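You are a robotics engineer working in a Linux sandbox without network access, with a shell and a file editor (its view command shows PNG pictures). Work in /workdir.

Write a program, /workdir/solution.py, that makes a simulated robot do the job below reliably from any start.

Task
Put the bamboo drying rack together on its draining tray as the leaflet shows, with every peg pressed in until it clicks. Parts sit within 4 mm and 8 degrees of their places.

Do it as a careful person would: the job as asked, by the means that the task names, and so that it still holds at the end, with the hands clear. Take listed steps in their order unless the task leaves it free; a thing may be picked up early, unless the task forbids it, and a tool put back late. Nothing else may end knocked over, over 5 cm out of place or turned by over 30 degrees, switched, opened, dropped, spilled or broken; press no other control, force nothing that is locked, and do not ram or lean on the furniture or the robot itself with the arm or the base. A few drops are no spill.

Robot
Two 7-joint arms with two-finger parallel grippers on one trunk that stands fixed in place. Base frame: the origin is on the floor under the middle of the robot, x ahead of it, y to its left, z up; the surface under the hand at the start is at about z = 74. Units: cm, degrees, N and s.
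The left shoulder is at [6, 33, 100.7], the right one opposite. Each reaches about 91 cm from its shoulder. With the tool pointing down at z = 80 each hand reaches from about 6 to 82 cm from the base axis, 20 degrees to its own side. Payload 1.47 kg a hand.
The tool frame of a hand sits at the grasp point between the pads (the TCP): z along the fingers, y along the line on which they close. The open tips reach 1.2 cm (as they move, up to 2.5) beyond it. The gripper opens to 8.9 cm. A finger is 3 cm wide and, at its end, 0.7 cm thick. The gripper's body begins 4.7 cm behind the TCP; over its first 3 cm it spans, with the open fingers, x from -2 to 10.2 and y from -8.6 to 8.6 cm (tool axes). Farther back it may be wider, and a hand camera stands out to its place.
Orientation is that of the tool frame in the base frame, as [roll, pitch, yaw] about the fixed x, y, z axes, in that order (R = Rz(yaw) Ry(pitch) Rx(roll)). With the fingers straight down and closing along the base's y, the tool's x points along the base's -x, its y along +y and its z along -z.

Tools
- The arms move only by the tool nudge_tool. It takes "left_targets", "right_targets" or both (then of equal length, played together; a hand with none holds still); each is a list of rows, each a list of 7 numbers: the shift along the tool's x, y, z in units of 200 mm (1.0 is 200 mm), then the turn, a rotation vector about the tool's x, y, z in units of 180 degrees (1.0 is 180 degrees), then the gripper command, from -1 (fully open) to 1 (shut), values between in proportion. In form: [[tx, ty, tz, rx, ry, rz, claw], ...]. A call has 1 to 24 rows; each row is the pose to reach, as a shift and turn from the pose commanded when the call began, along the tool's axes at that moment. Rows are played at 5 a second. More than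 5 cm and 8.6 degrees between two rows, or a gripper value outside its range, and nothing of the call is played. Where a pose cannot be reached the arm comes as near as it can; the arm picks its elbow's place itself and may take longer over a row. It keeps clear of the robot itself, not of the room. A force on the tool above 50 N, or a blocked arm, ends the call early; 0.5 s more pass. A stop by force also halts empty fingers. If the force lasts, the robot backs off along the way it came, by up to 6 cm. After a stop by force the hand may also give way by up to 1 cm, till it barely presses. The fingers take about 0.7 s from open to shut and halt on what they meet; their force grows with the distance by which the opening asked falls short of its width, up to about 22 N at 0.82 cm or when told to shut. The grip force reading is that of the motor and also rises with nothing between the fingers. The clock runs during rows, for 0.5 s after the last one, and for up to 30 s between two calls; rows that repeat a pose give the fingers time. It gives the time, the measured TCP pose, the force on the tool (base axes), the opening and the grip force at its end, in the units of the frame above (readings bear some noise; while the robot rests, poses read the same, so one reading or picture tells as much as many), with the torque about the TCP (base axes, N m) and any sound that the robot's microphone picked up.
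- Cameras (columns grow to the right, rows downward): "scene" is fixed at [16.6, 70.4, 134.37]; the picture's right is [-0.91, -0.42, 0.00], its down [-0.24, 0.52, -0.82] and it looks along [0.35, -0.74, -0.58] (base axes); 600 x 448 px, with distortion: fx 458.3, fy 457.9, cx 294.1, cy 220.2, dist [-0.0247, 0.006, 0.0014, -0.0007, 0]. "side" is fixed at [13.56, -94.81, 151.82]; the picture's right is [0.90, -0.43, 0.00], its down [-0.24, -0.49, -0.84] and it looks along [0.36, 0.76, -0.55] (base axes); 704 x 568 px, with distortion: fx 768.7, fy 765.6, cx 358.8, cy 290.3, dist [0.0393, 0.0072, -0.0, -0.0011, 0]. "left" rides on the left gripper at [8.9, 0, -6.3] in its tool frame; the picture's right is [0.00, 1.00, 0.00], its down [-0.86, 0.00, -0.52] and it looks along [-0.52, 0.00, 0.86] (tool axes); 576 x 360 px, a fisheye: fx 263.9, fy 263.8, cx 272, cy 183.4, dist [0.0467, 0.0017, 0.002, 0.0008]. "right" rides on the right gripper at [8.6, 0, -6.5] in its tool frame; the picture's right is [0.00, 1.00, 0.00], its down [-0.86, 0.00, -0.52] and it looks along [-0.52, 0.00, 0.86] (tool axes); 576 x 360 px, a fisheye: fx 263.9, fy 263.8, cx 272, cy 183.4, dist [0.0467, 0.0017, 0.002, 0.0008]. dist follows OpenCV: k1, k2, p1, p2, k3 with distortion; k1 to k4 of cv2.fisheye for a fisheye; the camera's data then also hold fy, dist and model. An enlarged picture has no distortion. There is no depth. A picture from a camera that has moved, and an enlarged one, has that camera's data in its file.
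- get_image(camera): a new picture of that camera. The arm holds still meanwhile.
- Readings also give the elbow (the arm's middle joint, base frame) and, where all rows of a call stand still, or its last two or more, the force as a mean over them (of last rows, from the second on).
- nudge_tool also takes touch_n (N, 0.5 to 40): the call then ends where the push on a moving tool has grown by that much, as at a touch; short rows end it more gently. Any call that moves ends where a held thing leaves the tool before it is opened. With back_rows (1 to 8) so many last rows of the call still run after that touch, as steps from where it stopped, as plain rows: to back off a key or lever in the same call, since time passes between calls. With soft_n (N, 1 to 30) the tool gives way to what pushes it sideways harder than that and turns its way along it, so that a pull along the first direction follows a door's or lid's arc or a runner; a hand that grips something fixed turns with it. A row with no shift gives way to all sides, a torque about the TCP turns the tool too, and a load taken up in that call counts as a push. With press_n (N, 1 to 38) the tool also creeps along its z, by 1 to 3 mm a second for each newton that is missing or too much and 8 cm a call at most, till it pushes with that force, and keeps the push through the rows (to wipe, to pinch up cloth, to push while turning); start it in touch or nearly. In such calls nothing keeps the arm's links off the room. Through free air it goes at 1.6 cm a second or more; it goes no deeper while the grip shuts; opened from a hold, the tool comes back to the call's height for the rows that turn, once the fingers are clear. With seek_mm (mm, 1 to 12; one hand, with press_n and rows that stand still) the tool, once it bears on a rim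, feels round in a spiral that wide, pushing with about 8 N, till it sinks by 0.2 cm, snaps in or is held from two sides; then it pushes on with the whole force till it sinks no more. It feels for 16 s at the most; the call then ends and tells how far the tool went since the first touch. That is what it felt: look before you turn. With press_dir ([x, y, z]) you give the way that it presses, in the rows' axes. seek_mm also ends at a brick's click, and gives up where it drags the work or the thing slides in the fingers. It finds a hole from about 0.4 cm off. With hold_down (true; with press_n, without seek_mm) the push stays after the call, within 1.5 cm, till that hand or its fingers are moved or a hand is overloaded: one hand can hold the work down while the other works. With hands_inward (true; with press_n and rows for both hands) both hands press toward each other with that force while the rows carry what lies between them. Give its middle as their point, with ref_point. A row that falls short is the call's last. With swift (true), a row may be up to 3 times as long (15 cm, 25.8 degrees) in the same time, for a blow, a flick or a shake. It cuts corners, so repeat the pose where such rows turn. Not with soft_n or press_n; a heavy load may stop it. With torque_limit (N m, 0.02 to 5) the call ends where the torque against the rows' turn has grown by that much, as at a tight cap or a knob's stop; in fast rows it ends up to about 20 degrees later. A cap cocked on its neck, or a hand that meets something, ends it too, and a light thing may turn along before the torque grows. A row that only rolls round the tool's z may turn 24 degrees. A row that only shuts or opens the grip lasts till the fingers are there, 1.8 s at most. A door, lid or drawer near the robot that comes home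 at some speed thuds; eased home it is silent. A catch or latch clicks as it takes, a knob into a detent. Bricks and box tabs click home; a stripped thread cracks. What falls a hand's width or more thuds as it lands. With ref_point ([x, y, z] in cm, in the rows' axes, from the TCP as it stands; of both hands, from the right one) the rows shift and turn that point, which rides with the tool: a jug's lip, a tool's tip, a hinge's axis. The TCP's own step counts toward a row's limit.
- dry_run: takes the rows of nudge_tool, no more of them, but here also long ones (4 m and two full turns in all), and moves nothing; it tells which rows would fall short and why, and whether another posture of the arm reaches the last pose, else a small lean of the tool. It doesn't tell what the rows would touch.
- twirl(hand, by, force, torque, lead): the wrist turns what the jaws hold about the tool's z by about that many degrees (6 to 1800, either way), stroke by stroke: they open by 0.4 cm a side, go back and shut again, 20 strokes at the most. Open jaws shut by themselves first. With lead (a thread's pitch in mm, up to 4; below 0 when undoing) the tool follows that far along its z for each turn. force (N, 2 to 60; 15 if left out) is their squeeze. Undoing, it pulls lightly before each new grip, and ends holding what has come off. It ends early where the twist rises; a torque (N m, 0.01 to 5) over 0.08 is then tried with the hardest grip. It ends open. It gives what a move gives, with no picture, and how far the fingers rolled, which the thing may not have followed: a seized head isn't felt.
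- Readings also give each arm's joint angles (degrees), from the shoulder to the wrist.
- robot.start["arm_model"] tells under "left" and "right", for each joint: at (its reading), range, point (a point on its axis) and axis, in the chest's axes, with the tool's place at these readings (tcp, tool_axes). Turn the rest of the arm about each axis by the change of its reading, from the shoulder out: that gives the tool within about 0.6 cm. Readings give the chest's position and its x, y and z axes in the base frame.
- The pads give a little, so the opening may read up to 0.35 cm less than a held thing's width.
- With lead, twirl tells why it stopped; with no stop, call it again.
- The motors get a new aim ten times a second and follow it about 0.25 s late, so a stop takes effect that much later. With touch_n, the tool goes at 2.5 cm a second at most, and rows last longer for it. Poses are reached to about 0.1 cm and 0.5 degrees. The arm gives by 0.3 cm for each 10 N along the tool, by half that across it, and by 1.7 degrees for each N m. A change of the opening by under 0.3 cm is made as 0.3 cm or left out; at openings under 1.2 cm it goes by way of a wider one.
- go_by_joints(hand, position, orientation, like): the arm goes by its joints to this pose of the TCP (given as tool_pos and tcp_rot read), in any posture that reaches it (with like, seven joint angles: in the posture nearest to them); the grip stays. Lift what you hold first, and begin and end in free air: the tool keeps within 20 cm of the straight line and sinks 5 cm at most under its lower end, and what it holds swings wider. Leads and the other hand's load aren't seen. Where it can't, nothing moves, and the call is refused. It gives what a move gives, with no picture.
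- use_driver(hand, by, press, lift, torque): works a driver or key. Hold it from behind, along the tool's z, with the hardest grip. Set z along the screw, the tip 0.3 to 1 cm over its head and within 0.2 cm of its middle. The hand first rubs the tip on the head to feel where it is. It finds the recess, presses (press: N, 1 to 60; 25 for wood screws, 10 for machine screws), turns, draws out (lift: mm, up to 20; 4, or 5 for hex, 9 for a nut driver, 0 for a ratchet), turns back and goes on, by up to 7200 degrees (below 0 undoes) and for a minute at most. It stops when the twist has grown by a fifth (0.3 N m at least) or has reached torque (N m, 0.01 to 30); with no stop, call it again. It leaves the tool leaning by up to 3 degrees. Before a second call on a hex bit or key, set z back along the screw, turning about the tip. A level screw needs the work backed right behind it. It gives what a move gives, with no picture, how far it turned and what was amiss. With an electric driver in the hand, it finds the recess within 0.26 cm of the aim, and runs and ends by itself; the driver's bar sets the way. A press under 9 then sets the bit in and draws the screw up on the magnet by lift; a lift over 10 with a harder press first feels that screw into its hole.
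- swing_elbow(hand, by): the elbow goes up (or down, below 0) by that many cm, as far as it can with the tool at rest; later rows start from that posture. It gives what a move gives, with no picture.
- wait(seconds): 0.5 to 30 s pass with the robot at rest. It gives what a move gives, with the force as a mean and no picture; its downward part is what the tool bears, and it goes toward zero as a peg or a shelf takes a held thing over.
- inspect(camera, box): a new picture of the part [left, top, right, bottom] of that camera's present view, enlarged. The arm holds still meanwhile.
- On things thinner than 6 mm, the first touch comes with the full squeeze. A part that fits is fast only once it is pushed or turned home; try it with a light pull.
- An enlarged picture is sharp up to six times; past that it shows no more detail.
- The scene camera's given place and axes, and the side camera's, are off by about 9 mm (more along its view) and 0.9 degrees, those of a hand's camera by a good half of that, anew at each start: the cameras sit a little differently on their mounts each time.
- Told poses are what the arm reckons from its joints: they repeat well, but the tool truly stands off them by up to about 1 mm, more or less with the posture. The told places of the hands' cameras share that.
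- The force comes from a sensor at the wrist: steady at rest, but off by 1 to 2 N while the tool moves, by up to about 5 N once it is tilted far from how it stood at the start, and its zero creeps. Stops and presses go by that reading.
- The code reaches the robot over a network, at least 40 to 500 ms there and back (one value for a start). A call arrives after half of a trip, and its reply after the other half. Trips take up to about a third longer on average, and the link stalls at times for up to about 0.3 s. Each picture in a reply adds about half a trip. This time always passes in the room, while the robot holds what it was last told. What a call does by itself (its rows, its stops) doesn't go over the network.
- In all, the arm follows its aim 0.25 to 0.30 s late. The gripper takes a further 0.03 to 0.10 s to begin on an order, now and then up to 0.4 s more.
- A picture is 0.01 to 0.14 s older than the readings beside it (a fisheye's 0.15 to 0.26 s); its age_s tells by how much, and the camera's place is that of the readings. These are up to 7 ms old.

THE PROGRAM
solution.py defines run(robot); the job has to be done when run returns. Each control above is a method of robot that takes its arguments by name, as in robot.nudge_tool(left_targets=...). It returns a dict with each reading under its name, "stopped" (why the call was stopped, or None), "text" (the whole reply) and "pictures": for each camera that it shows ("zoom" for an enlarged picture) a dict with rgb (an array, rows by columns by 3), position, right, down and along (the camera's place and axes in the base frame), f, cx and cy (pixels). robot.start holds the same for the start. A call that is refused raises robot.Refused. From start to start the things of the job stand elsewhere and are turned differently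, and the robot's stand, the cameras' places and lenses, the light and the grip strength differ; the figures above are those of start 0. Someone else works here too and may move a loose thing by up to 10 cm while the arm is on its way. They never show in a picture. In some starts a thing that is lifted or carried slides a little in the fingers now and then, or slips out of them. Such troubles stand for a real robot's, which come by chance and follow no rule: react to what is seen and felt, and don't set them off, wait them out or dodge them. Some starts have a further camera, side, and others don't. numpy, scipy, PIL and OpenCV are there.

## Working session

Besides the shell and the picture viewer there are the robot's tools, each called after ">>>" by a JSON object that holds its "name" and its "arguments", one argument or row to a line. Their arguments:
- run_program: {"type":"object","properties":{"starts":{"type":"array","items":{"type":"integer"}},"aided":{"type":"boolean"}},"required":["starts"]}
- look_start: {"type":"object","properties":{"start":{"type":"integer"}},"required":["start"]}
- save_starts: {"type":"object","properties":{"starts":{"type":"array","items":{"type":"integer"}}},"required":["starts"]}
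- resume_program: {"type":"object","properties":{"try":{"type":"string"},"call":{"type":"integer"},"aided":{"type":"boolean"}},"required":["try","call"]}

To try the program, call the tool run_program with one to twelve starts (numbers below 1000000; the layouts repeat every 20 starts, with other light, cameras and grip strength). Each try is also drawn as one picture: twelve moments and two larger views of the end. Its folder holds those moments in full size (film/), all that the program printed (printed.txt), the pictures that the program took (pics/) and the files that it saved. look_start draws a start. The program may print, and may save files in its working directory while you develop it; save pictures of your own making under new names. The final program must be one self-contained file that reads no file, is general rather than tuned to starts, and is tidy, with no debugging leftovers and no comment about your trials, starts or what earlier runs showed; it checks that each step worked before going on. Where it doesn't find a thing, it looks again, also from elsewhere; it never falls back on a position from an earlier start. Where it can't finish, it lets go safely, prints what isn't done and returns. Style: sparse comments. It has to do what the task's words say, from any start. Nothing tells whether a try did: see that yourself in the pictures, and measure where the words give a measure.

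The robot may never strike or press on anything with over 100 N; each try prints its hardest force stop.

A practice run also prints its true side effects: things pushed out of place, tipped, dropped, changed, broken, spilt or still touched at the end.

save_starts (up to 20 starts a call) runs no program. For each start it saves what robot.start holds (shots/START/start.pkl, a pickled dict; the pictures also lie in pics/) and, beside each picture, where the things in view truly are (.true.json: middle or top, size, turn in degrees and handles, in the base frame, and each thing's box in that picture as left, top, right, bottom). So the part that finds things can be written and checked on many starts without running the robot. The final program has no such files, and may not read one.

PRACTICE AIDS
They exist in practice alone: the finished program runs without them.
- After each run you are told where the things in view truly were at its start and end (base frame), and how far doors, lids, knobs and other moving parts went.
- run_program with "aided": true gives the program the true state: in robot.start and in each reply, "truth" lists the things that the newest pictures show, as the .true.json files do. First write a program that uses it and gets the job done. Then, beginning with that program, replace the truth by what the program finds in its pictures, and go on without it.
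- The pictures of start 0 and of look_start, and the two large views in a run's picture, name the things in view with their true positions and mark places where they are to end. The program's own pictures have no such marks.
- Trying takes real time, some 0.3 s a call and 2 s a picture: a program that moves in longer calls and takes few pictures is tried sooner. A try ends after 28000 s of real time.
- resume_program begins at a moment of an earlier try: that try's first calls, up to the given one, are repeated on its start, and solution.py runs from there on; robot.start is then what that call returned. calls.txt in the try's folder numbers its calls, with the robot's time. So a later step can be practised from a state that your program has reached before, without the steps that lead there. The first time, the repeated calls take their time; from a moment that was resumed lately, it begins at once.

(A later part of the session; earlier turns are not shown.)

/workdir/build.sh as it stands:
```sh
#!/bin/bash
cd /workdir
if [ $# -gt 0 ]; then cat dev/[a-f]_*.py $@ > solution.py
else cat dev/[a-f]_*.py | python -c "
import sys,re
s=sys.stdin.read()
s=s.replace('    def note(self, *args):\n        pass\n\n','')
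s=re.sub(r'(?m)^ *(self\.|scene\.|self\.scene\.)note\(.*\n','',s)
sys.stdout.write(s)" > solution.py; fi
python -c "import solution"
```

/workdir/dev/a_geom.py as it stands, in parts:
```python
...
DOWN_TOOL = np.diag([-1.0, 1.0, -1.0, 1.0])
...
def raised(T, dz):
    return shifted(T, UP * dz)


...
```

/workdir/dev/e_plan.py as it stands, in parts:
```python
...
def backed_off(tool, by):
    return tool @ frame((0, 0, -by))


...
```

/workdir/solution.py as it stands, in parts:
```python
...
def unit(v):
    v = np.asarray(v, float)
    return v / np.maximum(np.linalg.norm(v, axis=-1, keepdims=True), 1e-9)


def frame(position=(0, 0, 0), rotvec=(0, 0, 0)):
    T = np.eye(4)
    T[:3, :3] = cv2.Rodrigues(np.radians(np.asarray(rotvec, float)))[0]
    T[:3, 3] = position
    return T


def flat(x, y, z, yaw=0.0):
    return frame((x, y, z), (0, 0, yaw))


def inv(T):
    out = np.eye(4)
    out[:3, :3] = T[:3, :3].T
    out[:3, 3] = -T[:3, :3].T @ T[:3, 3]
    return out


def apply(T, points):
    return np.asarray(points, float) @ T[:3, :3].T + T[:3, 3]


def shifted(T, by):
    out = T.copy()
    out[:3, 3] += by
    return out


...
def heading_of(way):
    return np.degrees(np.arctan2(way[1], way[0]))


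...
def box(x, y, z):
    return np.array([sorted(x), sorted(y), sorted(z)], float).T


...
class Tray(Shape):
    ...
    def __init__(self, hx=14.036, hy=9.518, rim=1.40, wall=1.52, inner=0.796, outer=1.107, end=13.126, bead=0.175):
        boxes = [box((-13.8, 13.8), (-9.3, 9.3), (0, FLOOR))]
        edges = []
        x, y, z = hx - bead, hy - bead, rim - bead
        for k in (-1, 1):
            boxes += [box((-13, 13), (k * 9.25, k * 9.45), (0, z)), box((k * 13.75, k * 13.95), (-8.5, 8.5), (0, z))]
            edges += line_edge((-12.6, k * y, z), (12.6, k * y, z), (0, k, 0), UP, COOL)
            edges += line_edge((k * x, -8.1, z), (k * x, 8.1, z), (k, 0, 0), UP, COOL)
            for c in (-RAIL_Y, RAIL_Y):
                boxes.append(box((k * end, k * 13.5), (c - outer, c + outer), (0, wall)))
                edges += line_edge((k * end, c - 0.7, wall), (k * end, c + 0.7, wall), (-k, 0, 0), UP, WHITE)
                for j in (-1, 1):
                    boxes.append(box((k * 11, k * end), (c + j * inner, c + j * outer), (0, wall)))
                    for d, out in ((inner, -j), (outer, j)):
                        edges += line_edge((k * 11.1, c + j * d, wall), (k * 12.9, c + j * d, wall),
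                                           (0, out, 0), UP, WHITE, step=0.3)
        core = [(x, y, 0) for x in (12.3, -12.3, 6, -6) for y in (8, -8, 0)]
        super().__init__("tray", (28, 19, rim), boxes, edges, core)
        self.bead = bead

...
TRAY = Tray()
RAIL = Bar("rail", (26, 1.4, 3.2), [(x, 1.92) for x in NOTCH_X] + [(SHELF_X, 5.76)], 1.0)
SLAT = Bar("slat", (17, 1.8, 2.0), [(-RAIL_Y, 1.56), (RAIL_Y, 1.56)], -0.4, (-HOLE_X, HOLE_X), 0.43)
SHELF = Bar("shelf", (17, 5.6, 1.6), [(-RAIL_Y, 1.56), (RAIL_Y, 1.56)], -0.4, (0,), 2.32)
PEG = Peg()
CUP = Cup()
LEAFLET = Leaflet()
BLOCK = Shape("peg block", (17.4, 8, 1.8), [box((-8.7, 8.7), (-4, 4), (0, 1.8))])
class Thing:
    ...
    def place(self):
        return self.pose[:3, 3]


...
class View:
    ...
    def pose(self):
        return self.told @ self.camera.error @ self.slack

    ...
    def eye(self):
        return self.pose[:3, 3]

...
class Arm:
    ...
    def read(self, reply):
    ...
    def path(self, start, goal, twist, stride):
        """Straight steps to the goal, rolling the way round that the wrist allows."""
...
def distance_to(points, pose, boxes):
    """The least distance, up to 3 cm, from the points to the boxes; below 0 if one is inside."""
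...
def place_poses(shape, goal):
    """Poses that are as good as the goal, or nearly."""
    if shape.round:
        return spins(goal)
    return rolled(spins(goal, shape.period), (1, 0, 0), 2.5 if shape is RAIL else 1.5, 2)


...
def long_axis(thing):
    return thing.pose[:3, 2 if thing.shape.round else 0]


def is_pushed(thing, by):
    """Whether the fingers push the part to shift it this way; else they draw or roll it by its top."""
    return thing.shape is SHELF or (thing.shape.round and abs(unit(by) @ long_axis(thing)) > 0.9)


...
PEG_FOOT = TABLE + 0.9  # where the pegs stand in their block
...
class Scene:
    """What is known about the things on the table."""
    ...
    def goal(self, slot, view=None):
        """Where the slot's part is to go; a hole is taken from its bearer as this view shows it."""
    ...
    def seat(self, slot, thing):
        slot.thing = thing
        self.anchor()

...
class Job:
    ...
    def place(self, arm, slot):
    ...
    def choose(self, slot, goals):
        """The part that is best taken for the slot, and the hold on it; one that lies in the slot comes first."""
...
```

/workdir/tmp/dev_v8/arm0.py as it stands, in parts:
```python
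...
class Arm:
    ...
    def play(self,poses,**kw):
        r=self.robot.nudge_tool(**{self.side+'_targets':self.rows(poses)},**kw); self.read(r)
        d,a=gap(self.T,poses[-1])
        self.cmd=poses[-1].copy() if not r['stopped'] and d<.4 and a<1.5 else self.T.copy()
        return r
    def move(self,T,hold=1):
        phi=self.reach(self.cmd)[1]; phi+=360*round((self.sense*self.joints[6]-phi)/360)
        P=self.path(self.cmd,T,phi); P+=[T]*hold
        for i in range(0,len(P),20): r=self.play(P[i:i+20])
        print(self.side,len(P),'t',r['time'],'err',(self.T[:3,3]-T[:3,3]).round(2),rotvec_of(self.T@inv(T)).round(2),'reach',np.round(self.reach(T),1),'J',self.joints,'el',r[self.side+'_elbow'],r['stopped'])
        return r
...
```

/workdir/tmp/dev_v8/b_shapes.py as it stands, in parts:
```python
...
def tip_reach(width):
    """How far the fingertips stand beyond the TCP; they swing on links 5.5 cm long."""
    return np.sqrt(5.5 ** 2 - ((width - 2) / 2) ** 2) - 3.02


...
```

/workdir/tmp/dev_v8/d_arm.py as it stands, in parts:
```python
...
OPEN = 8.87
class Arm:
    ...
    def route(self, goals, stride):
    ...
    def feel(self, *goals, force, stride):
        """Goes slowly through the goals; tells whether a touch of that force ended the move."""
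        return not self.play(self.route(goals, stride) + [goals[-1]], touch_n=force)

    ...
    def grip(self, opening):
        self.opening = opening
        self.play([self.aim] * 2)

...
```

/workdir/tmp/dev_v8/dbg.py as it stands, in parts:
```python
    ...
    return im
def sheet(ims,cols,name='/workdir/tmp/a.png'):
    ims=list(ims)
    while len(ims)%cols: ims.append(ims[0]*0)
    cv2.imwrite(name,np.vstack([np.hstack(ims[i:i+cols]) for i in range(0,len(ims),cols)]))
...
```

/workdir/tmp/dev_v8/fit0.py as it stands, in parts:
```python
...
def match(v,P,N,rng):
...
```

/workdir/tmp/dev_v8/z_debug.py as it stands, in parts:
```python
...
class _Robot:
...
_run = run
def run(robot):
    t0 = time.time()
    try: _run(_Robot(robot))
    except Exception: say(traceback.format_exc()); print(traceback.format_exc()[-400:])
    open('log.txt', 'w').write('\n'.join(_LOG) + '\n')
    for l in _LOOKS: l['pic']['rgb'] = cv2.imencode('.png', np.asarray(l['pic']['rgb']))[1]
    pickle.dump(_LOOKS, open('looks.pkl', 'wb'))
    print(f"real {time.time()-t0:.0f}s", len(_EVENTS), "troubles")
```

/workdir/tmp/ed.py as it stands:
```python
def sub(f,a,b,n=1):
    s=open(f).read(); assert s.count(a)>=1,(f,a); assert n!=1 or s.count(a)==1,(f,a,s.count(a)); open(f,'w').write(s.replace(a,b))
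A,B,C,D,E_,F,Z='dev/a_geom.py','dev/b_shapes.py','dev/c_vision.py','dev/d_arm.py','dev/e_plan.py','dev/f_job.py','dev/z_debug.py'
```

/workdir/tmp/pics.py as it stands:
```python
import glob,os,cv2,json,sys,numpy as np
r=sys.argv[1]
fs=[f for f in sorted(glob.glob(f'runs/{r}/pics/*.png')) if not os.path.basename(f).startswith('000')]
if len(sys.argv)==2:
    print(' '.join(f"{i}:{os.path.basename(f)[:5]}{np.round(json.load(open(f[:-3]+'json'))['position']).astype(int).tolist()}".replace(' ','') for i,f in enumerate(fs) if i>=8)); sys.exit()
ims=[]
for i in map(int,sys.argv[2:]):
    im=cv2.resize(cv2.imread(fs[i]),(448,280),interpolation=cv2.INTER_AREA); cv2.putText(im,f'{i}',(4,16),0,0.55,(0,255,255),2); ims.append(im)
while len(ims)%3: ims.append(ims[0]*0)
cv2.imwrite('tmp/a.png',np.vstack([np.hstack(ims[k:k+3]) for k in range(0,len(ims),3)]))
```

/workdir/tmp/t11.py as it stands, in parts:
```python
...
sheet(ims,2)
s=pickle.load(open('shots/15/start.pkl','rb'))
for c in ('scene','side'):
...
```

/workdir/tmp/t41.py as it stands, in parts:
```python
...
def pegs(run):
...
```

```bash
cd /workdir && cat > tmp/mc.py <<'EOF'
"""Offline: where could a slipped peg land, and does the planner find a way to take it?"""
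import pickle,time,types,sys,re,glob
sys.path.insert(0,'/workdir')
import importlib
M=importlib.import_module(sys.argv[4] if len(sys.argv)>4 else 'solution'); globals().update(vars(M))
SH={'rail':RAIL,'slat':SLAT,'shelf':SHELF,'peg':PEG,'cup':CUP}
def layout(k):
    f=glob.glob(f'runs/0[12][09]_start{200+k}/log.txt')[0]
    line=[l for l in open(f) if l.startswith('SURVEY')][0].split(' cams')[0][7:]
    S=Scene(); pegs=[]
    for item in line.split('; '):
        m=re.match(r'(.*) \[(.*), (.*)\] (\S+)',item); n,x,y,a=m[1],float(m[2]),float(m[3]),float(m[4])
        if n=='tray': S.tray=Thing(TRAY,flat(x,y,74,a))
        elif n=='leaflet': S.obstacles[LEAFLET]=Thing(LEAFLET,flat(x,y,74.55,a)@frame(rotvec=(60,0,0)))
        elif n=='peg block': S.obstacles[BLOCK]=Thing(BLOCK,flat(x,y,74,a))
        else:
            sh=SH[n]; t=Thing(sh,flat(x,y,(PEG_FOOT if sh is PEG else 74)+sh.size[2]/2,a)); S.homes.append(t)
            if sh is CUP: S.parts.append(Thing(CUP,t.pose))
            if sh is PEG: pegs.append(t)
    for sl in S.slots[:-2]: t=Thing(sl.shape,np.eye(4)); S.parts.append(t); S.seat(sl,t)
    start=pickle.load(open(f'shots/{k}/start.pkl','rb'))
    return S,pegs,types.SimpleNamespace(start=start)
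def sample(i):
    r=np.random.default_rng(i); S,pegs,robot=layout(i%20)
    a=pegs[r.integers(8)].place; b=S.goal(S.slots[7+r.integers(8)])[:3,3]
    drop=a+unit((b-a)*(1,1,0))*r.uniform(0,12)
    for _ in range(300):
        x,y=drop[:2]+r.normal(0,4,2); pose=flat(x,y,74.64,r.uniform(0,360))@frame(rotvec=(0,90,0))
        pts=apply(pose,PEG.skin); loc=apply(inv(S.tray.pose),pts)
        if ((np.abs(loc[:,0])<14.04)&(np.abs(loc[:,1])<9.52)).any(): continue
        if min(distance_to(pts,t.pose,t.shape.boxes) for t in (*S.obstacles.values(),S.parts[0]))>0.02: break
    peg=Thing(PEG,pose); S.parts.append(peg)
    return S,peg,robot
def solve(i):
    S,peg,robot=sample(i); job=Job(robot); job.scene=S; slot=S.slots[-2]; story=[]; t0=time.time()
    def drag(thing,hold,by): story.append(f'{"push" if is_pushed(thing,by) else "roll"}{np.round(by[:2],1).tolist()}c{hold.cost:.0f}'); thing.pose=shifted(thing.pose,by-0.5*is_pushed(thing,by)*unit(by))
    def aside(thing,hold,pose): story.append(f'aside{np.round(pose[:2,3]).tolist()}'); thing.pose=pose
    job.drag=drag; job.put_aside=aside
    at=np.round(peg.place[:2],1).tolist(),round(heading_of(long_axis(peg)))
    out='FAIL'
    for n in range(7):
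        slot.tries+=1
        try: thing,hold=job.choose(slot,place_poses(PEG,S.goal(slot))); out=f'ok f{hold.grasp.face} c{hold.cost:.1f}' if hold.cost<13 else f'HARD f{hold.grasp.face} c{hold.cost:.1f}'; break
        except Trouble:
            if peg not in S.parts: break
    print(i,out,at,*story,f'{time.time()-t0:.0f}s',flush=True)
if __name__=='__main__' or True:
    if sys.argv[1]=='list':
        for i in map(int,sys.argv[2].split(',')): solve(i)
    elif sys.argv[1]!='none':
        for i in range(int(sys.argv[1]),int(sys.argv[2]),int(sys.argv[3])): solve(i)
EOF
export OMP_NUM_THREADS=1
python - <<'EOF'
exec(open('tmp/ed.py').read())
sub(B,'''            boxes += [box((-13, 13), (k * 9.25, k * 9.45), (0, z)), box((k * 13.75, k * 13.95), (-8.5, 8.5), (0, z))]
''','''            boxes += [box((-13.7, 13.7), (k * 9.25, k * 9.45), (0, z)), box((k * 13.75, k * 13.95), (-9.2, 9.2), (0, z))]
''')
EOF
./build.sh && cp solution.py m1.py && (timeout 560 python tmp/mc.py 0 120 2 m1 > tmp/o1.txt 2>&1 & timeout 560 python tmp/mc.py 1 120 2 m1 > tmp/o2.txt 2>&1; wait); cat tmp/o1.txt tmp/o2.txt | sort -n | cut -c1-170
```

```text
0 ok f1 c5.3 ([53.4, -20.1], 152) roll[1.2, 2.2]c0 8s
1 FAIL ([53.7, -15.4], -30) 107s
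2 ok f1 c5.3 ([49.5, -26.8], -144) 0s
3 ok f1 c7.8 ([68.2, -23.0], 11) 0s
4 ok f1 c5.3 ([56.9, -8.6], -35) 0s
5 ok f1 c5.3 ([48.5, -12.7], 16) push[-11.5, -0.3]c0 4s
6 ok f1 c5.3 ([40.3, -31.1], -152) 0s
7 ok f1 c5.3 ([41.2, -10.3], -64) 0s
8 FAIL ([83.4, -5.3], 110) 4s
9 ok f1 c7.7 ([55.5, -18.5], -29) 1s
10 ok f1 c5.3 ([58.5, -18.9], -175) roll[-0.2, 2.5]c0 3s
11 ok f1 c6.9 ([68.2, -15.3], 53) roll[1.6, -1.2]c7 21s
12 ok f1 c5.3 ([49.7, -8.5], 41) 0s
13 ok f1 c6.7 ([66.5, -17.1], 28) 0s
14 ok f1 c5.3 ([41.1, -32.1], -129) 0s
15 ok f1 c5.3 ([38.5, -3.2], 124) 0s
16 ok f1 c5.3 ([41.5, -9.5], -71) 0s
17 ok f1 c5.3 ([50.0, -39.0], -60) 0s
18 ok f1 c6.8 ([59.9, -25.0], -40) 0s
19 ok f1 c9.0 ([44.9, -17.7], 112) 1s
20 ok f1 c5.3 ([50.5, -19.0], -162) 0s
21 FAIL ([56.6, -14.6], 5) 99s
22 ok f1 c5.3 ([51.5, -23.4], 24) roll[0.8, -1.8]c1 1s
23 ok f1 c5.3 ([41.9, -8.8], 78) 0s
24 ok f1 c7.0 ([66.3, -11.3], -157) 0s
25 ok f1 c5.3 ([48.1, -29.6], 1) 0s
26 ok f1 c5.3 ([44.7, -11.0], -67) 0s
27 HARD f1 c15.6 ([46.8, -15.6], 162) 96s
28 ok f1 c5.4 ([61.1, -14.2], 133) 0s
29 ok f1 c8.6 ([52.4, -18.6], 178) push[-2.0, 0.1]c3 10s
30 ok f1 c5.3 ([54.7, -13.1], 90) 0s
31 ok f1 c5.3 ([52.9, -13.0], 15) roll[-0.6, 2.4]c1 5s
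32 ok f1 c5.3 ([44.4, -7.9], -118) 0s
33 ok f1 c7.0 ([67.3, -19.3], 87) 1s
34 ok f1 c5.3 ([49.6, -12.4], -32) 0s
35 ok f1 c5.3 ([42.4, -0.5], 78) 0s
36 HARD f1 c13.5 ([44.9, -12.2], 14) 65s
37 ok f1 c5.3 ([52.5, -34.9], 23) roll[1.2, -2.8]c2 3s
38 ok f1 c6.5 ([61.0, -25.8], 179) 0s
39 ok f1 c6.0 ([45.3, -19.6], -175) push[-4.0, -0.4]c3 12s
40 ok f1 c5.3 ([57.1, -16.9], 122) 0s
41 ok f1 c6.0 ([60.5, -17.0], -43) 0s
42 ok f1 c6.1 ([60.1, -10.8], 171) 1s
43 ok f1 c5.3 ([48.8, -31.8], 12) 0s
44 ok f1 c5.3 ([59.2, -10.5], -34) 0s
45 ok f1 c5.3 ([45.8, -13.0], -176) roll[-0.2, 2.5]c0 6s
46 ok f1 c5.3 ([44.4, -12.0], 91) 0s
47 ok f1 c6.6 ([44.2, -14.2], -51) 1s
48 ok f1 c8.4 ([59.5, -21.4], 24) 0s
49 ok f1 c6.0 ([62.3, -18.5], -2) push[-11.5, 0.3]c7 9s
50 ok f1 c11.3 ([60.2, -17.3], 133) 1s
51 ok f1 c5.3 ([59.5, -7.2], -77) roll[-2.9, -0.7]c0 6s
52 ok f1 c8.9 ([64.5, -21.2], 148) push[2.1, -1.3]c8 7s
53 ok f1 c6.0 ([61.4, -15.6], 7) 0s
54 ok f1 c8.8 ([58.2, -14.6], 171) 0s
55 ok f1 c5.3 ([37.8, 1.5], 61) 0s
56 ok f1 c6.8 ([51.3, -13.4], -164) 0s
57 ok f1 c5.3 ([47.3, -24.3], -15) push[-12.0, 1.0]c5 85s
58 ok f1 c6.8 ([66.0, -25.8], -168) 0s
59 ok f1 c5.3 ([48.8, -19.8], -10) push[-7.9, 1.4]c16 11s
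60 ok f1 c5.3 ([46.3, -34.7], -15) 0s
61 ok f1 c6.1 ([64.7, -18.1], -124) 0s
62 ok f1 c8.4 ([51.4, -10.8], -157) 1s
63 ok f1 c5.3 ([45.1, -10.7], -6) 0s
64 ok f1 c6.2 ([65.8, -10.6], -178) 0s
65 ok f1 c5.4 ([60.9, -20.2], 100) 0s
66 ok f1 c5.3 ([37.5, -15.7], 166) roll[0.6, 2.4]c0 2s
67 ok f1 c5.3 ([36.6, -19.6], 80) roll[-2.5, 0.4]c1 3s
68 ok f1 c5.3 ([62.8, -13.9], -11) push[-6.9, 1.4]c4 5s
69 ok f1 c6.9 ([72.6, -21.0], 172) 1s
70 ok f1 c5.3 ([52.5, -16.3], 1) 0s
71 ok f1 c5.3 ([51.2, -11.1], 57) roll[-2.5, 1.6]c0 9s
72 ok f1 c5.4 ([49.3, -29.0], -82) 0s
73 ok f1 c5.3 ([48.8, -30.0], -21) roll[-0.7, -1.9]c0 2s
74 ok f1 c5.3 ([50.3, -12.1], -8) 0s
75 ok f1 c5.3 ([36.6, -22.5], 24) 0s
76 ok f1 c5.8 ([53.5, -13.3], 68) 0s
77 ok f1 c5.3 ([63.3, -28.6], 115) 0s
78 ok f1 c7.0 ([62.3, -25.4], 170) 0s
79 ok f1 c5.3 ([44.9, -20.2], -169) push[-2.9, -0.6]c3 push[-2.0, -0.4]c2 roll[-0.4, 2.0]c0 17s
80 ok f1 c5.3 ([52.7, -33.9], -149) roll[1.0, -1.7]c0 1s
81 ok f1 c8.0 ([58.2, -16.3], -29) 1s
82 ok f1 c5.3 ([40.5, -6.3], 28) 0s
83 ok f1 c6.9 ([65.3, -18.8], 147) 1s
84 ok f1 c5.3 ([54.7, -0.8], -95) 0s
85 ok f1 c5.3 ([45.6, -10.6], -121) 0s
86 ok f1 c5.3 ([30.1, -17.8], -48) 0s
87 ok f1 c10.9 ([56.1, -15.3], -157) 24s
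88 ok f1 c5.3 ([67.7, -14.3], -5) push[-11.5, 0.6]c4 7s
89 ok f1 c6.3 ([55.3, -20.0], 178) push[11.0, -0.4]c4 11s
90 ok f1 c5.5 ([65.1, -16.6], 148) 0s
92 ok f1 c5.3 ([40.9, -23.8], 14) 0s
94 ok f1 c5.4 ([44.5, -9.8], 119) 0s
96 ok f1 c5.3 ([45.8, -14.8], -14) roll[0.7, 2.9]c2 3s
98 FAIL ([64.9, -26.8], 16) 18s
100 ok f1 c6.0 ([60.0, -16.1], -9) 0s
102 ok f1 c5.3 ([39.8, -6.2], 39) 0s
104 ok f1 c8.5 ([64.8, -10.2], 24) 1s
106 ok f1 c6.9 ([37.1, -14.7], 20) 0s
108 ok f1 c5.3 ([58.6, -16.5], -136) 0s
110 ok f1 c8.5 ([56.2, -17.2], 158) 1s
112 ok f1 c7.7 ([54.8, -11.3], -74) 1s
114 ok f1 c8.2 ([42.8, -29.9], -62) 0s
116 ok f1 c6.9 ([53.5, -10.3], -163) roll[0.6, -1.9]c1 5s
118 ok f1 c6.4 ([66.8, -27.1], -169) 0s
```

```bash
cd /workdir && cat > tmp/mcdraw.py <<'EOF'
import sys
ids=list(map(int,sys.argv[1].split(','))); sys.argv=['x','none','0','0',sys.argv[2] if len(sys.argv)>2 else 'solution']
exec(open('tmp/mc.py').read())
ims=[]
for i in ids:
    S,peg,_=sample(i); im=np.full((330,330,3),255,np.uint8); c=peg.place[:2]
    for t in S.things:
        P=apply(t.pose,t.shape.skin); P=P[P[:,2]<88]
        col=(0,0,255) if t is peg else (255,0,0) if t.shape is CUP else (0,140,0) if t.shape is PEG else (90,90,90)
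        for x,y,_ in P: cv2.circle(im,(int(165-(y-c[1])*9),int(165-(x-c[0])*9)),1,col,-1)
    cv2.putText(im,f'{i} {np.round(c)}',(4,16),0,0.5,(0,0,0),1); cv2.rectangle(im,(0,0),(329,329),(0,0,0)); ims.append(im)
while len(ims)%3: ims.append(ims[0]*0)
cv2.imwrite('tmp/a.png',np.vstack([np.hstack(ims[k:k+3]) for k in range(0,len(ims),3)]))
EOF
python tmp/mcdraw.py 1,8,21,27,36,98,57,59,87 m1
```

```text
(no output)
```

View /workdir/tmp/a.png

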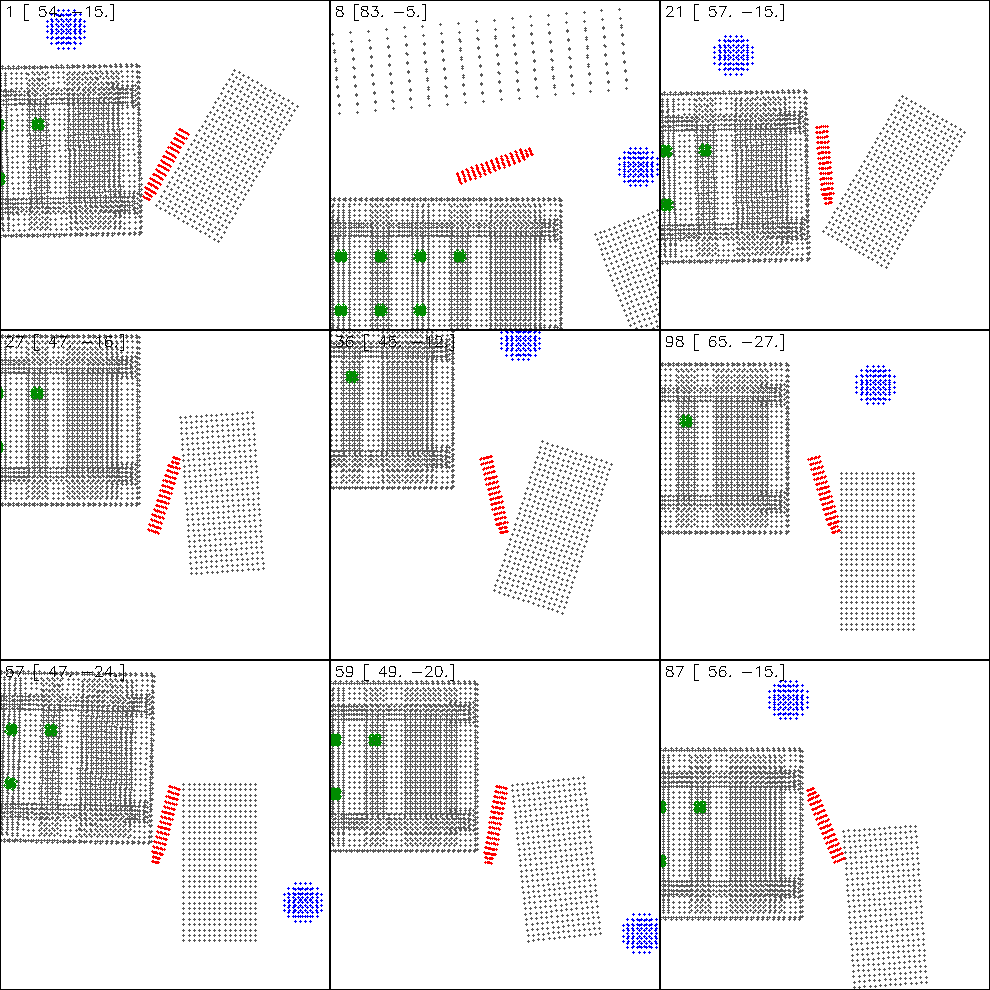

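```bash
cd /workdir && for f in $(grep -l " DRAG by" runs/*/log.txt); do awk -v f=$f '/ DRAG by/{p=1; print f, $0} p&&/press_n|observe (slat|rail)|lose/{print "     " $0} /DRAGGED|TROUBLE/{p=0}' $f | cut -c1-150 | grep -v "d\[-*0.0[0-9]*, -*0.0" ; done | grep -A5 -E "plan .* (slat|rail)" | head -60; python - <<'EOF'
import json
d=json.load(open('/workdir/shots/17/pics/000_scene.true.json'))
T=d['things'] if isinstance(d,dict) else d
for t in T:
    if t['name'] not in('bamboo peg','drilled slat','notched rail'): print({k:v for k,v in t.items() if k!='box'})
EOF
```

```text
runs/023_start402/log.txt  DRAG by [4.7, 0.7, 0.0] plan left rail [39.2, 6.2, 75.6] face0 c0.0 tips[0.0, 0.0, -0.0] (29.7 -42 ln0) o0.0
       #26 t96 l 20r {'press_n': 5} p[43.92, 6.87, 78.27] F[0.3, -0.2, 0.2] w0.0 g20 J[44.0, 16.0, -9.0, 131.0, 5.0, 33.0, -50.0] 
        lose rail [43.91, 6.86, 75.6]
runs/023_start402/log.txt  DRAG by [3.2, -0.4, -0.0] plan left slat [52.6, 30.4, 75.0] face0 c0.1 tips[0.0, 0.0, -0.0] (25.7 85 ln0) o0.0
        lose slat [52.64, 30.41, 75.0]
runs/023_start402/log.txt  DRAG by [3.0, -0.0, 0.0] plan left peg [45.4, -1.6, 74.6] face0 c0.0 tips[0.0, 0.0, -0.0] (20.0 -56 ln0) o0.0
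       #341 t809 l 14r {'press_n': 5} p[48.45, -1.31, 76.92] F[-0.1, 0.0, 0.0] w0.0 g20 J[30.0, 31.0, 9.0, 110.0, -7.0, 39.0, -54.0] 
runs/023_start402/log.txt  DRAG by [3.0, -0.0, -0.0] plan left peg [46.5, -1.6, 74.6] face0 c0.0 tips[0.0, 0.0, -0.0] (19.2 -57 ln0) o0.0
       #359 t879 l 15r {'press_n': 5} p[49.57, -1.57, 77.05] F[-2.8, 0.8, 4.2] w0.0 g19 J[27.0, 32.0, 13.0, 108.0, -10.0, 41.0, -52.0] 
--
runs/023_start405/log.txt  DRAG by [6.0, -0.7, 0.0] plan left rail [39.3, 8.4, 75.6] face0 c0.0 tips[0.0, 0.0, -0.0] (30.9 -59 ln0) o0.0
        observe rail at [39.29, 8.29, 75.59] d[-0.01, -0.13, -0.01, -0.0, -0.0, 0.07] s0.95/274 
        observe rail at [46.04, 7.13, 75.59] d[0.01, -0.12, -0.01, -0.0, -0.0, 0.03] s0.96/262 
       #28 t99 l 13r {'press_n': 5} p[41.89, 8.07, 79.3] F[0.0, -0.3, 0.0] w0.0 g23 J[46.0, 12.0, -11.0, 136.0, 4.0, 33.0, -64.0] 
       #29 t102 l 12r {'press_n': 5} p[45.32, 7.6, 77.19] F[-0.4, -0.2, -0.1] w0.0 g22 J[44.0, 19.0, -10.0, 129.0, 6.0, 32.0, -68.0] 
        lose rail [45.29, 7.6, 75.6]
--
runs/023_start405/log.txt  DRAG by [4.0, -0.1, -0.0] plan left slat [45.8, 35.7, 75.0] face0 c0.1 tips[0.0, 0.0, -0.0] (32.6 84 ln0) o0.0
        observe slat at [45.82, 35.57, 75.01] d[0.06, -0.15, 0.01, -0.0, -0.0, 0.17] s0.98/208 
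       #128 t381 l 18r {'press_n': 5} p[49.91, 35.54, 78.44] F[-2.2, -0.1, 4.0] w0.0 g21 J[5.0, 13.0, -8.0, 135.0, 4.0, 32.0, 83.0] 
        observe slat at [51.3, 34.77, 74.99] d[0.31, 0.03, -0.01, 0.0, 0.0, -2.19] s0.95/171 
        observe slat at [49.26, 35.43, 74.99] d[-0.6, -0.06, -0.01, 0.0, 0.0, 6.32] s0.94/182 
runs/023_start405/log.txt  DRAG by [3.0, 0.0, 0.0] plan left slat [51.3, 34.9, 75.0] face0 c0.8 tips[0.0, 0.0, -0.0] (27.1 -86 ln0) o0.0
       #146 t442 l 14r {'press_n': 5} p[54.3, 34.92, 78.44] F[-3.1, -0.3, 5.8] w0.0 g22 J[4.0, 20.0, -7.0, 125.0, 4.0, 35.0, -89.0] 
        observe slat at [53.93, 34.9, 74.99] d[-0.36, 0.0, -0.01, -0.0, -0.0, -2.38] s1.00/210 
runs/023_start405/log.txt  DRAG by [3.0, -0.0, 0.0] plan left peg [45.6, -0.8, 74.6] face0 c0.0 tips[0.0, 0.0, -0.0] (20.4 -56 ln0) o0.0
       #334 t857 l 15r {'press_n': 5} p[48.87, -0.51, 76.8] F[0.2, -0.5, 0.3] w0.0 g20 J[20.0, 32.0, 20.0, 110.0, -16.0, 41.0, -47.0] 
        lose peg [48.8, -0.57, 74.64]
--
runs/023_start418/log.txt  DRAG by [5.7, -0.8, -0.0] plan left slat [60.9, 17.7, 75.0] face0 c0.0 tips[0.0, 0.0, -0.0] (15.5 -82 ln0) o0.0
        observe slat at [68.25, 17.96, 75.0] d[0.35, 0.13, 0.0, -0.0, -0.0, -0.04] s1.00/209 
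        observe slat at [61.18, 17.87, 75.0] d[0.32, 0.13, 0.0, -0.0, 0.0, -0.18] s0.93/192 
       #98 t306 l 24r {'press_n': 5} p[66.88, 17.0, 78.43] F[-2.5, 0.0, 4.7] w0.0 g22 J[13.0, 43.0, 2.0, 86.0, -2.0, 51.0, -82.0] 
        observe slat at [68.7, 17.85, 74.99] d[0.45, -0.11, -0.01, -0.0, 0.0, 4.7] s0.98/166 
        observe slat at [66.58, 17.08, 74.99] d[-0.31, 0.04, -0.01, -0.0, 0.0, 3.83] s0.97/158 
runs/023_start418/log.txt  DRAG by [-2.9, 0.8, 0.0] plan left slat [66.6, 17.0, 75.0] face0 c1.1 tips[0.0, 0.0, -0.0] (9.8 -79 ln0) o0.0
        observe slat at [68.71, 17.85, 75.0] d[0.1, 0.06, -0.0, -0.0, 0.0, -0.13] s0.94/173 
       #116 t383 l 15r {'press_n': 5} p[64.05, 17.75, 78.44] F[2.1, -0.8, 4.6] w0.0 g22 J[11.0, 37.0, 4.0, 96.0, -3.0, 46.0, -77.0] 
runs/023_start418/log.txt  DRAG by [3.0, 0.0, -0.0] plan right peg [54.1, -15.3, 74.6] face0 c0.0 tips[0.0, 0.0, -0.0] (21.3 52 ln0) o0.0
       #316 t811 r 15r {'press_n': 5} p[57.05, -15.38, 76.72] F[0.1, 0.4, -0.2] w0.0 g22 J[-2.0, 32.0, 23.0, 111.0, -18.0, 40.0, -41.0] 
        lose peg [57.08, -15.42, 74.64]
--
runs/030_start709/log.txt  DRAG by [-3.0, 0.1, -0.0] plan left rail [49.3, -5.9, 75.6] face0 c0.0 tips[0.0, 0.0, -0.0] (14.2 -50 ln0) o0.0
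        observe rail at [51.58, -3.64, 75.6] d[-0.02, -0.12, -0.0, -0.0, -0.0, -0.29] s0.87/270 
       #46 t177 l 15r {'press_n': 5} p[46.36, -5.78, 79.41] F[-0.3, -0.4, 0.4] w0.0 g22 J[18.0, 33.0, 29.0, 106.0, -22.0, 46.0, -35.0] 
        observe rail at [51.62, -3.49, 75.58] d[0.04, 0.15, -0.02, -0.01, -0.0, -0.06] s0.87/301 
        observe rail at [47.37, -7.04, 75.6] d[1.11, -1.22, -0.0, -0.0, -0.0, 2.34] s0.16/256 
        lose rail [46.26, -5.82, 75.6]
{'name': 'cup shelf', 'centre': [62.7, 21.5, 74.8], 'size': [5.6, 17.0, 1.6], 'yaw': -88.0, 'tilt': 0, 'foot_top_z': [74.0, 75.6]}
{'name': 'chopstick cup', 'centre': [38.7, -39.5, 79.0], 'size': [4.4, 4.4, 10.0], 'yaw': -57.0, 'tilt': 0, 'foot_top_z': [74.0, 84.0]}
```

```bash
cd /workdir && sed -n '272,279p' runs/030_start715/calls.txt | cut -c1-150; python - <<'EOF'
import pickle,numpy as np
s=pickle.load(open('shots/15/start.pkl','rb'))
def plain(v):
    if isinstance(v,dict): return {k:plain(x) for k,x in v.items() if k not in('rgb','text','truth')}
    return np.asarray(v).tolist() if isinstance(v,(np.ndarray,list,tuple)) else v
open('tmp/blk.py','w').write('''
_S='''+repr(plain(s))+'''
def run(robot):
    import types
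    now=robot.start; R=_Robot(robot); R.start=_S
    job=Job(R); arm=job.arms[1]; arm.read(now); arm.aim=arm.pose
    arm.move(raised(arm.aim,3))
    tool=backed_off(flat(40.6,-15.7,75.8,-7)@DOWN_TOOL,tip_reach(0))
    arm.move(raised(tool,16)); arm.move(raised(tool,10)); robot.get_image(camera='right')
    for n in (5,12):
        arm.grip(0); arm.feel(raised(tool,3),raised(tool,-0.5),force=4,stride=0.3)
        steps=[arm.aim]*4+arm.route([shifted(arm.aim,(0,-1.8,0))],0.3)
        arm.play(steps,press_n=n,press_dir=(-arm.aim[2,:3]).tolist())
        arm.move(raised(arm.pose,3)); arm.opening=OPEN; arm.move(raised(tool,10)); robot.get_image(camera='right')
    print('\\n'.join(l[:150] for l in _LOG if 'press_n' in l or 'touch' in l))
''')
EOF
./build.sh dev/z_debug.py tmp/blk.py
```

```text
272 705.1 s nudge_tool
273 706.5 s nudge_tool
274 708.7 s nudge_tool
275 742.3 s nudge_tool
276 745.9 s nudge_tool
277 746.2 s get_image
278 750.4 s nudge_tool
279 754.0 s nudge_tool
```

>>> {"name": "resume_program", "arguments": {
  "try": "runs/030_start715",
  "call": 274
}}

```text
start 715: the program ran to its end; ended at 752 s after 19 calls; force stops 0; side effects: none; picture: runs/031_start715/film.png
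truly, at the start (base frame, cm): notched rail middle [50.8, -25.2, 75.6], turned -10.0 degrees; notched rail middle [39.0, 5.2, 75.6], turned -94.0 degrees; drilled slat middle [34.2, 33.0, 75.0], turned 1.0 degrees; drilled slat middle [37.9, 30.1, 75.0], turned 1.0 degrees; drilled slat middle [46.5, 36.2, 75.0], turned -174.0 degrees; drilled slat middle [51.0, 31.8, 75.0], turned 1.0 degrees; cup shelf middle [58.2, 32.6, 74.8], turned -180.0 degrees; chopstick cup middle [59.2, -14.3, 79.0], turned 48.0 degrees; bamboo peg middle [34.3, -12.7, 79.1], turned -96.0 degrees; bamboo peg middle [33.8, -17.2, 79.1], turned -96.0 degrees; bamboo peg middle [38.7, -13.2, 79.1], turned -96.0 degrees; bamboo peg middle [38.2, -17.7, 79.1], turned -96.0 degrees; bamboo peg middle [43.1, -13.7, 79.1], turned -96.0 degrees; bamboo peg middle [42.6, -18.2, 79.1], turned -96.0 degrees; bamboo peg middle [47.4, -14.2, 79.1], turned -96.0 degrees; bamboo peg middle [46.9, -18.7, 79.1], turned -96.0 degrees
truly, at the end (base frame, cm): notched rail middle [49.1, 6.4, 76.0], turned -90.0 degrees; notched rail middle [61.1, 6.4, 76.0], turned -90.0 degrees; drilled slat middle [55.1, 3.8, 77.2], turned 90.0 degrees; drilled slat middle [55.1, 8.2, 77.2], turned 90.0 degrees; drilled slat middle [55.1, 17.0, 77.2], turned -90.0 degrees; drilled slat middle [55.1, 12.6, 77.2], turned 90.0 degrees; cup shelf middle [55.0, -2.4, 77.0], turned -90.0 degrees; chopstick cup middle [59.2, -14.3, 79.0], turned 48.0 degrees; bamboo peg middle [52.1, 8.2, 81.5], turned -91.0 degrees; bamboo peg middle [58.1, 3.8, 81.5], turned -91.0 degrees; bamboo peg middle [58.1, 17.0, 81.5], turned 17.0 degrees; bamboo peg middle [52.1, 12.6, 81.5], turned -78.0 degrees; bamboo peg middle [58.1, 12.6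, 81.5], turned 17.0 degrees; bamboo peg middle [49.6, -9.3, 74.6], turned 72.0 degrees; bamboo peg middle [52.1, 17.0, 81.5], turned -66.0 degrees; bamboo peg middle [58.1, 8.2, 81.5], turned -79.0 degrees
  #6 t725 r 19r {'touch_n': 4} p[40.6, -15.7, 82.63] F[0.6, 0.0, 0.0] w0.0 g22 J[-112.0, 2.0, 138.0, 145.0, -2.0, 37.0, -145.0] 
  #7 t730 r 18r {'touch_n': 4} p[40.65, -15.7, 78.24] F[0.6, 0.1, -0.1] w0.0 g22 J[-111.0, -8.0, 138.0, 146.0, 10.0, 29.0, -154.0] stopped in row 18 (
  #8 t732 r 11r {'press_n': 5} p[40.77, -17.31, 78.21] F[-0.1, 3.1, 6.4] w0.0 g22 J[-111.0, -6.0, 137.0, 147.0, 10.0, 28.0, -156.0] 
  #12 t742 r 19r {'touch_n': 4} p[40.5, -15.7, 82.61] F[0.6, 0.2, -0.5] w0.0 g22 J[-106.0, 2.0, 132.0, 145.0, -3.0, 37.0, -144.0] 
  #13 t746 r 18r {'touch_n': 4} p[40.64, -15.65, 78.22] F[0.4, 0.1, 0.5] w0.0 g22 J[-106.0, -8.0, 134.0, 146.0, 12.0, 29.0, -155.0] stopped in row 17 
  #14 t749 r 10r {'press_n': 12} p[40.91, -17.2, 78.21] F[0.5, 1.2, 13.2] w0.0 g22 J[-106.0, -7.0, 132.0, 147.0, 12.0, 28.0, -158.0]
```

```bash
cd /workdir && ls runs/031_start715/pics | tail; python tmp/pics.py 031_start715 -3 -2 -1; grep -E "press_n|observe|lose|found|TROUBLE|DRAG|plan" runs/030_start709/log.txt | sed -n '/slipped/,+22p' | cut -c1-150 | head -50
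```

```text
321_right.json
321_right.png
329_right.json
329_right.png
336_right.json
336_right.png
TROUBLE in travel: the part slipped out
   observe tray at [65.16, -3.71, 74.0] d[0.0, 0.08, 0.0, -0.0, -0.0, 0.34] s1.00/123 0.03 
   observe peg at [55.53, -22.98, 79.15] d[0.11, 0.1, -0.0, -0.0, 0.0, 0.0] s1.00/43 
   observe peg at [59.92, -23.0, 79.15] d[0.1, 0.05, -0.0, -0.0, 0.0, -0.0] s1.00/57 
   observe peg at [51.1, -23.09, 79.15] d[0.11, 0.02, -0.0, -0.0, -0.0, -0.0] s1.00/32 
   observe rail at [51.61, -3.55, 75.58] d[-0.05, -0.14, -0.02, -0.0, 0.0, -0.11] s0.91/325 
   observe tray at [65.13, -3.71, 74.0] d[-0.03, -0.01, -0.0, -0.0, -0.0, -0.01] s1.00/291 0.03 
   observe peg at [55.49, -23.02, 79.15] d[-0.04, -0.04, -0.0, -0.0, 0.0, -0.0] s0.99/56 
   observe peg at [59.88, -23.11, 79.15] d[-0.04, -0.12, -0.0, 0.0, 0.0, -0.0] s0.98/119 
   observe peg at [51.03, -23.18, 79.15] d[-0.07, -0.09, -0.0, -0.0, -0.0, -0.0] s0.84/89 
   observe peg at [46.63, -23.11, 79.15] d[0.05, 0.02, -0.0, -0.0, 0.0, -0.0] s0.98/47 
   observe rail at [51.6, -3.52, 75.58] d[-0.02, 0.02, -0.02, 0.01, 0.0, -0.06] s0.92/602 
   observe slat at [44.13, 19.43, 75.0] d[-0.2, -0.02, 0.0, -0.0, 0.0, 0.38] s1.00/167 
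   observe tray at [65.13, -3.71, 74.0] d[0.0, 0.0, -0.0, -0.0, -0.0, -0.01] s1.00/453 0.05 
   observe peg at [55.49, -23.03, 79.15] d[-0.0, -0.01, -0.0, -0.0, 0.0, -0.0] s0.99/56 
   observe peg at [59.88, -23.12, 79.15] d[0.0, -0.01, -0.0, -0.0, 0.0, -0.0] s0.98/118 
   observe peg at [59.91, -27.47, 79.15] d[0.12, 0.14, -0.0, -0.0, 0.0, -0.0] s0.97/47 
   observe peg at [51.03, -23.19, 79.15] d[-0.0, -0.01, -0.0, -0.0, -0.0, -0.0] s0.84/89 
   observe peg at [51.07, -27.68, 79.15] d[0.05, -0.05, -0.0, 0.0, 0.0, -0.0] s0.93/104 
   observe peg at [55.51, -27.51, 79.15] d[0.1, 0.13, -0.0, -0.0, 0.0, -0.0] s1.00/44 
   observe peg at [46.63, -27.57, 79.15] d[0.02, 0.11, -0.0, -0.0, 0.0, 0.0] s0.98/43 
   observe peg at [46.63, -23.1, 79.15] d[0.0, 0.01, -0.0, -0.0, 0.0, -0.0] s0.98/47 
   observe cup at [63.18, -35.03, 78.99] d[0.11, 0.09, -0.01, 0.0, 0.0, -0.0] s0.76/87 
TROUBLE in travel: the part slipped out
   observe tray at [65.2, -3.7, 74.0] d[0.07, 0.05, -0.0, 0.0, 0.0, 0.16] s0.96/121 -0.05 
   observe peg at [55.51, -23.21, 79.15] d[-0.04, 0.08, -0.0, 0.0, 0.0, 0.0] s0.98/57 
   observe peg at [59.95, -23.14, 79.15] d[-0.05, 0.12, -0.0, -0.0, 0.0, -0.0] s0.88/43 
   observe peg at [51.06, -23.26, 79.15] d[-0.04, 0.05, -0.0, 0.0, 0.0, -0.0] s0.87/42 
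   observe peg at [46.66, -23.17, 79.15] d[0.04, 0.14, -0.0, -0.0, -0.0, -0.0] s0.88/33 
   observe peg at [51.06, -23.26, 79.15] d[-0.0, 0.0, -0.0, 0.0, 0.0, -0.0] s0.88/46 
   observe peg at [46.62, -23.25, 79.15] d[-0.04, -0.07, -0.0, -0.0, -0.0, 0.0] s0.86/76 
   observe slat at [44.17, 19.47, 75.0] d[-0.04, 0.01, -0.0, 0.0, 0.0, -0.0] s1.00/176 
   observe tray at [65.15, -3.7, 74.0] d[0.02, 0.04, -0.0, 0.0, -0.0, 0.12] s0.94/756 -0.02 
   observe peg at [55.51, -23.24, 79.15] d[-0.0, -0.04, -0.0, 0.0, -0.0, 0.0] s0.99/101 
   observe peg at [59.97, -23.23, 79.15] d[0.02, -0.09, -0.0, -0.0, 0.0, -0.0] s0.92/104 
   observe peg at [60.01, -27.82, 79.15] d[0.01, -0.05, -0.0, -0.0, 0.0, -0.0] s0.82/104 
   observe peg at [51.06, -23.26, 79.15] d[-0.0, -0.0, -0.0, 0.0, 0.0, -0.0] s0.89/46 
   observe peg at [51.13, -27.42, 79.15] d[0.01, 0.07, -0.0, -0.0, 0.0, -0.0] s0.97/42 
   observe peg at [55.54, -27.87, 79.15] d[-0.03, 0.01, -0.0, -0.0, 0.0, -0.0] s0.82/43 
   observe peg at [46.64, -27.85, 79.15] d[-0.02, 0.02, -0.0, 0.0, 0.0, -0.0] s0.81/89 
   observe peg at [46.63, -23.27, 79.15] d[0.0, -0.02, -0.0, -0.0, -0.0, 0.0] s0.88/76 
   observe tray at [65.14, -3.71, 74.0] d[0.01, 0.04, -0.0, 0.0, -0.0, 0.09] s0.93/1088 0.03 
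   observe slat at [56.77, 21.52, 75.0] d[-0.03, 0.05, 0.0, -0.0, -0.0, -0.01] s0.98/271 
   observe slat at [44.15, 19.47, 74.97] d[-0.02, -0.0, -0.03, 0.0, 0.0, 0.02] s1.00/386 
   found rail [47.91, -5.91, 74.7, 68.5, -70.48, -70.48] 0.98
 plan right rail [47.9, -5.9, 74.7] face3 c6.2 tips[4.4, -0.4, 0.0] (24.9 59 ln0) o4.7
```

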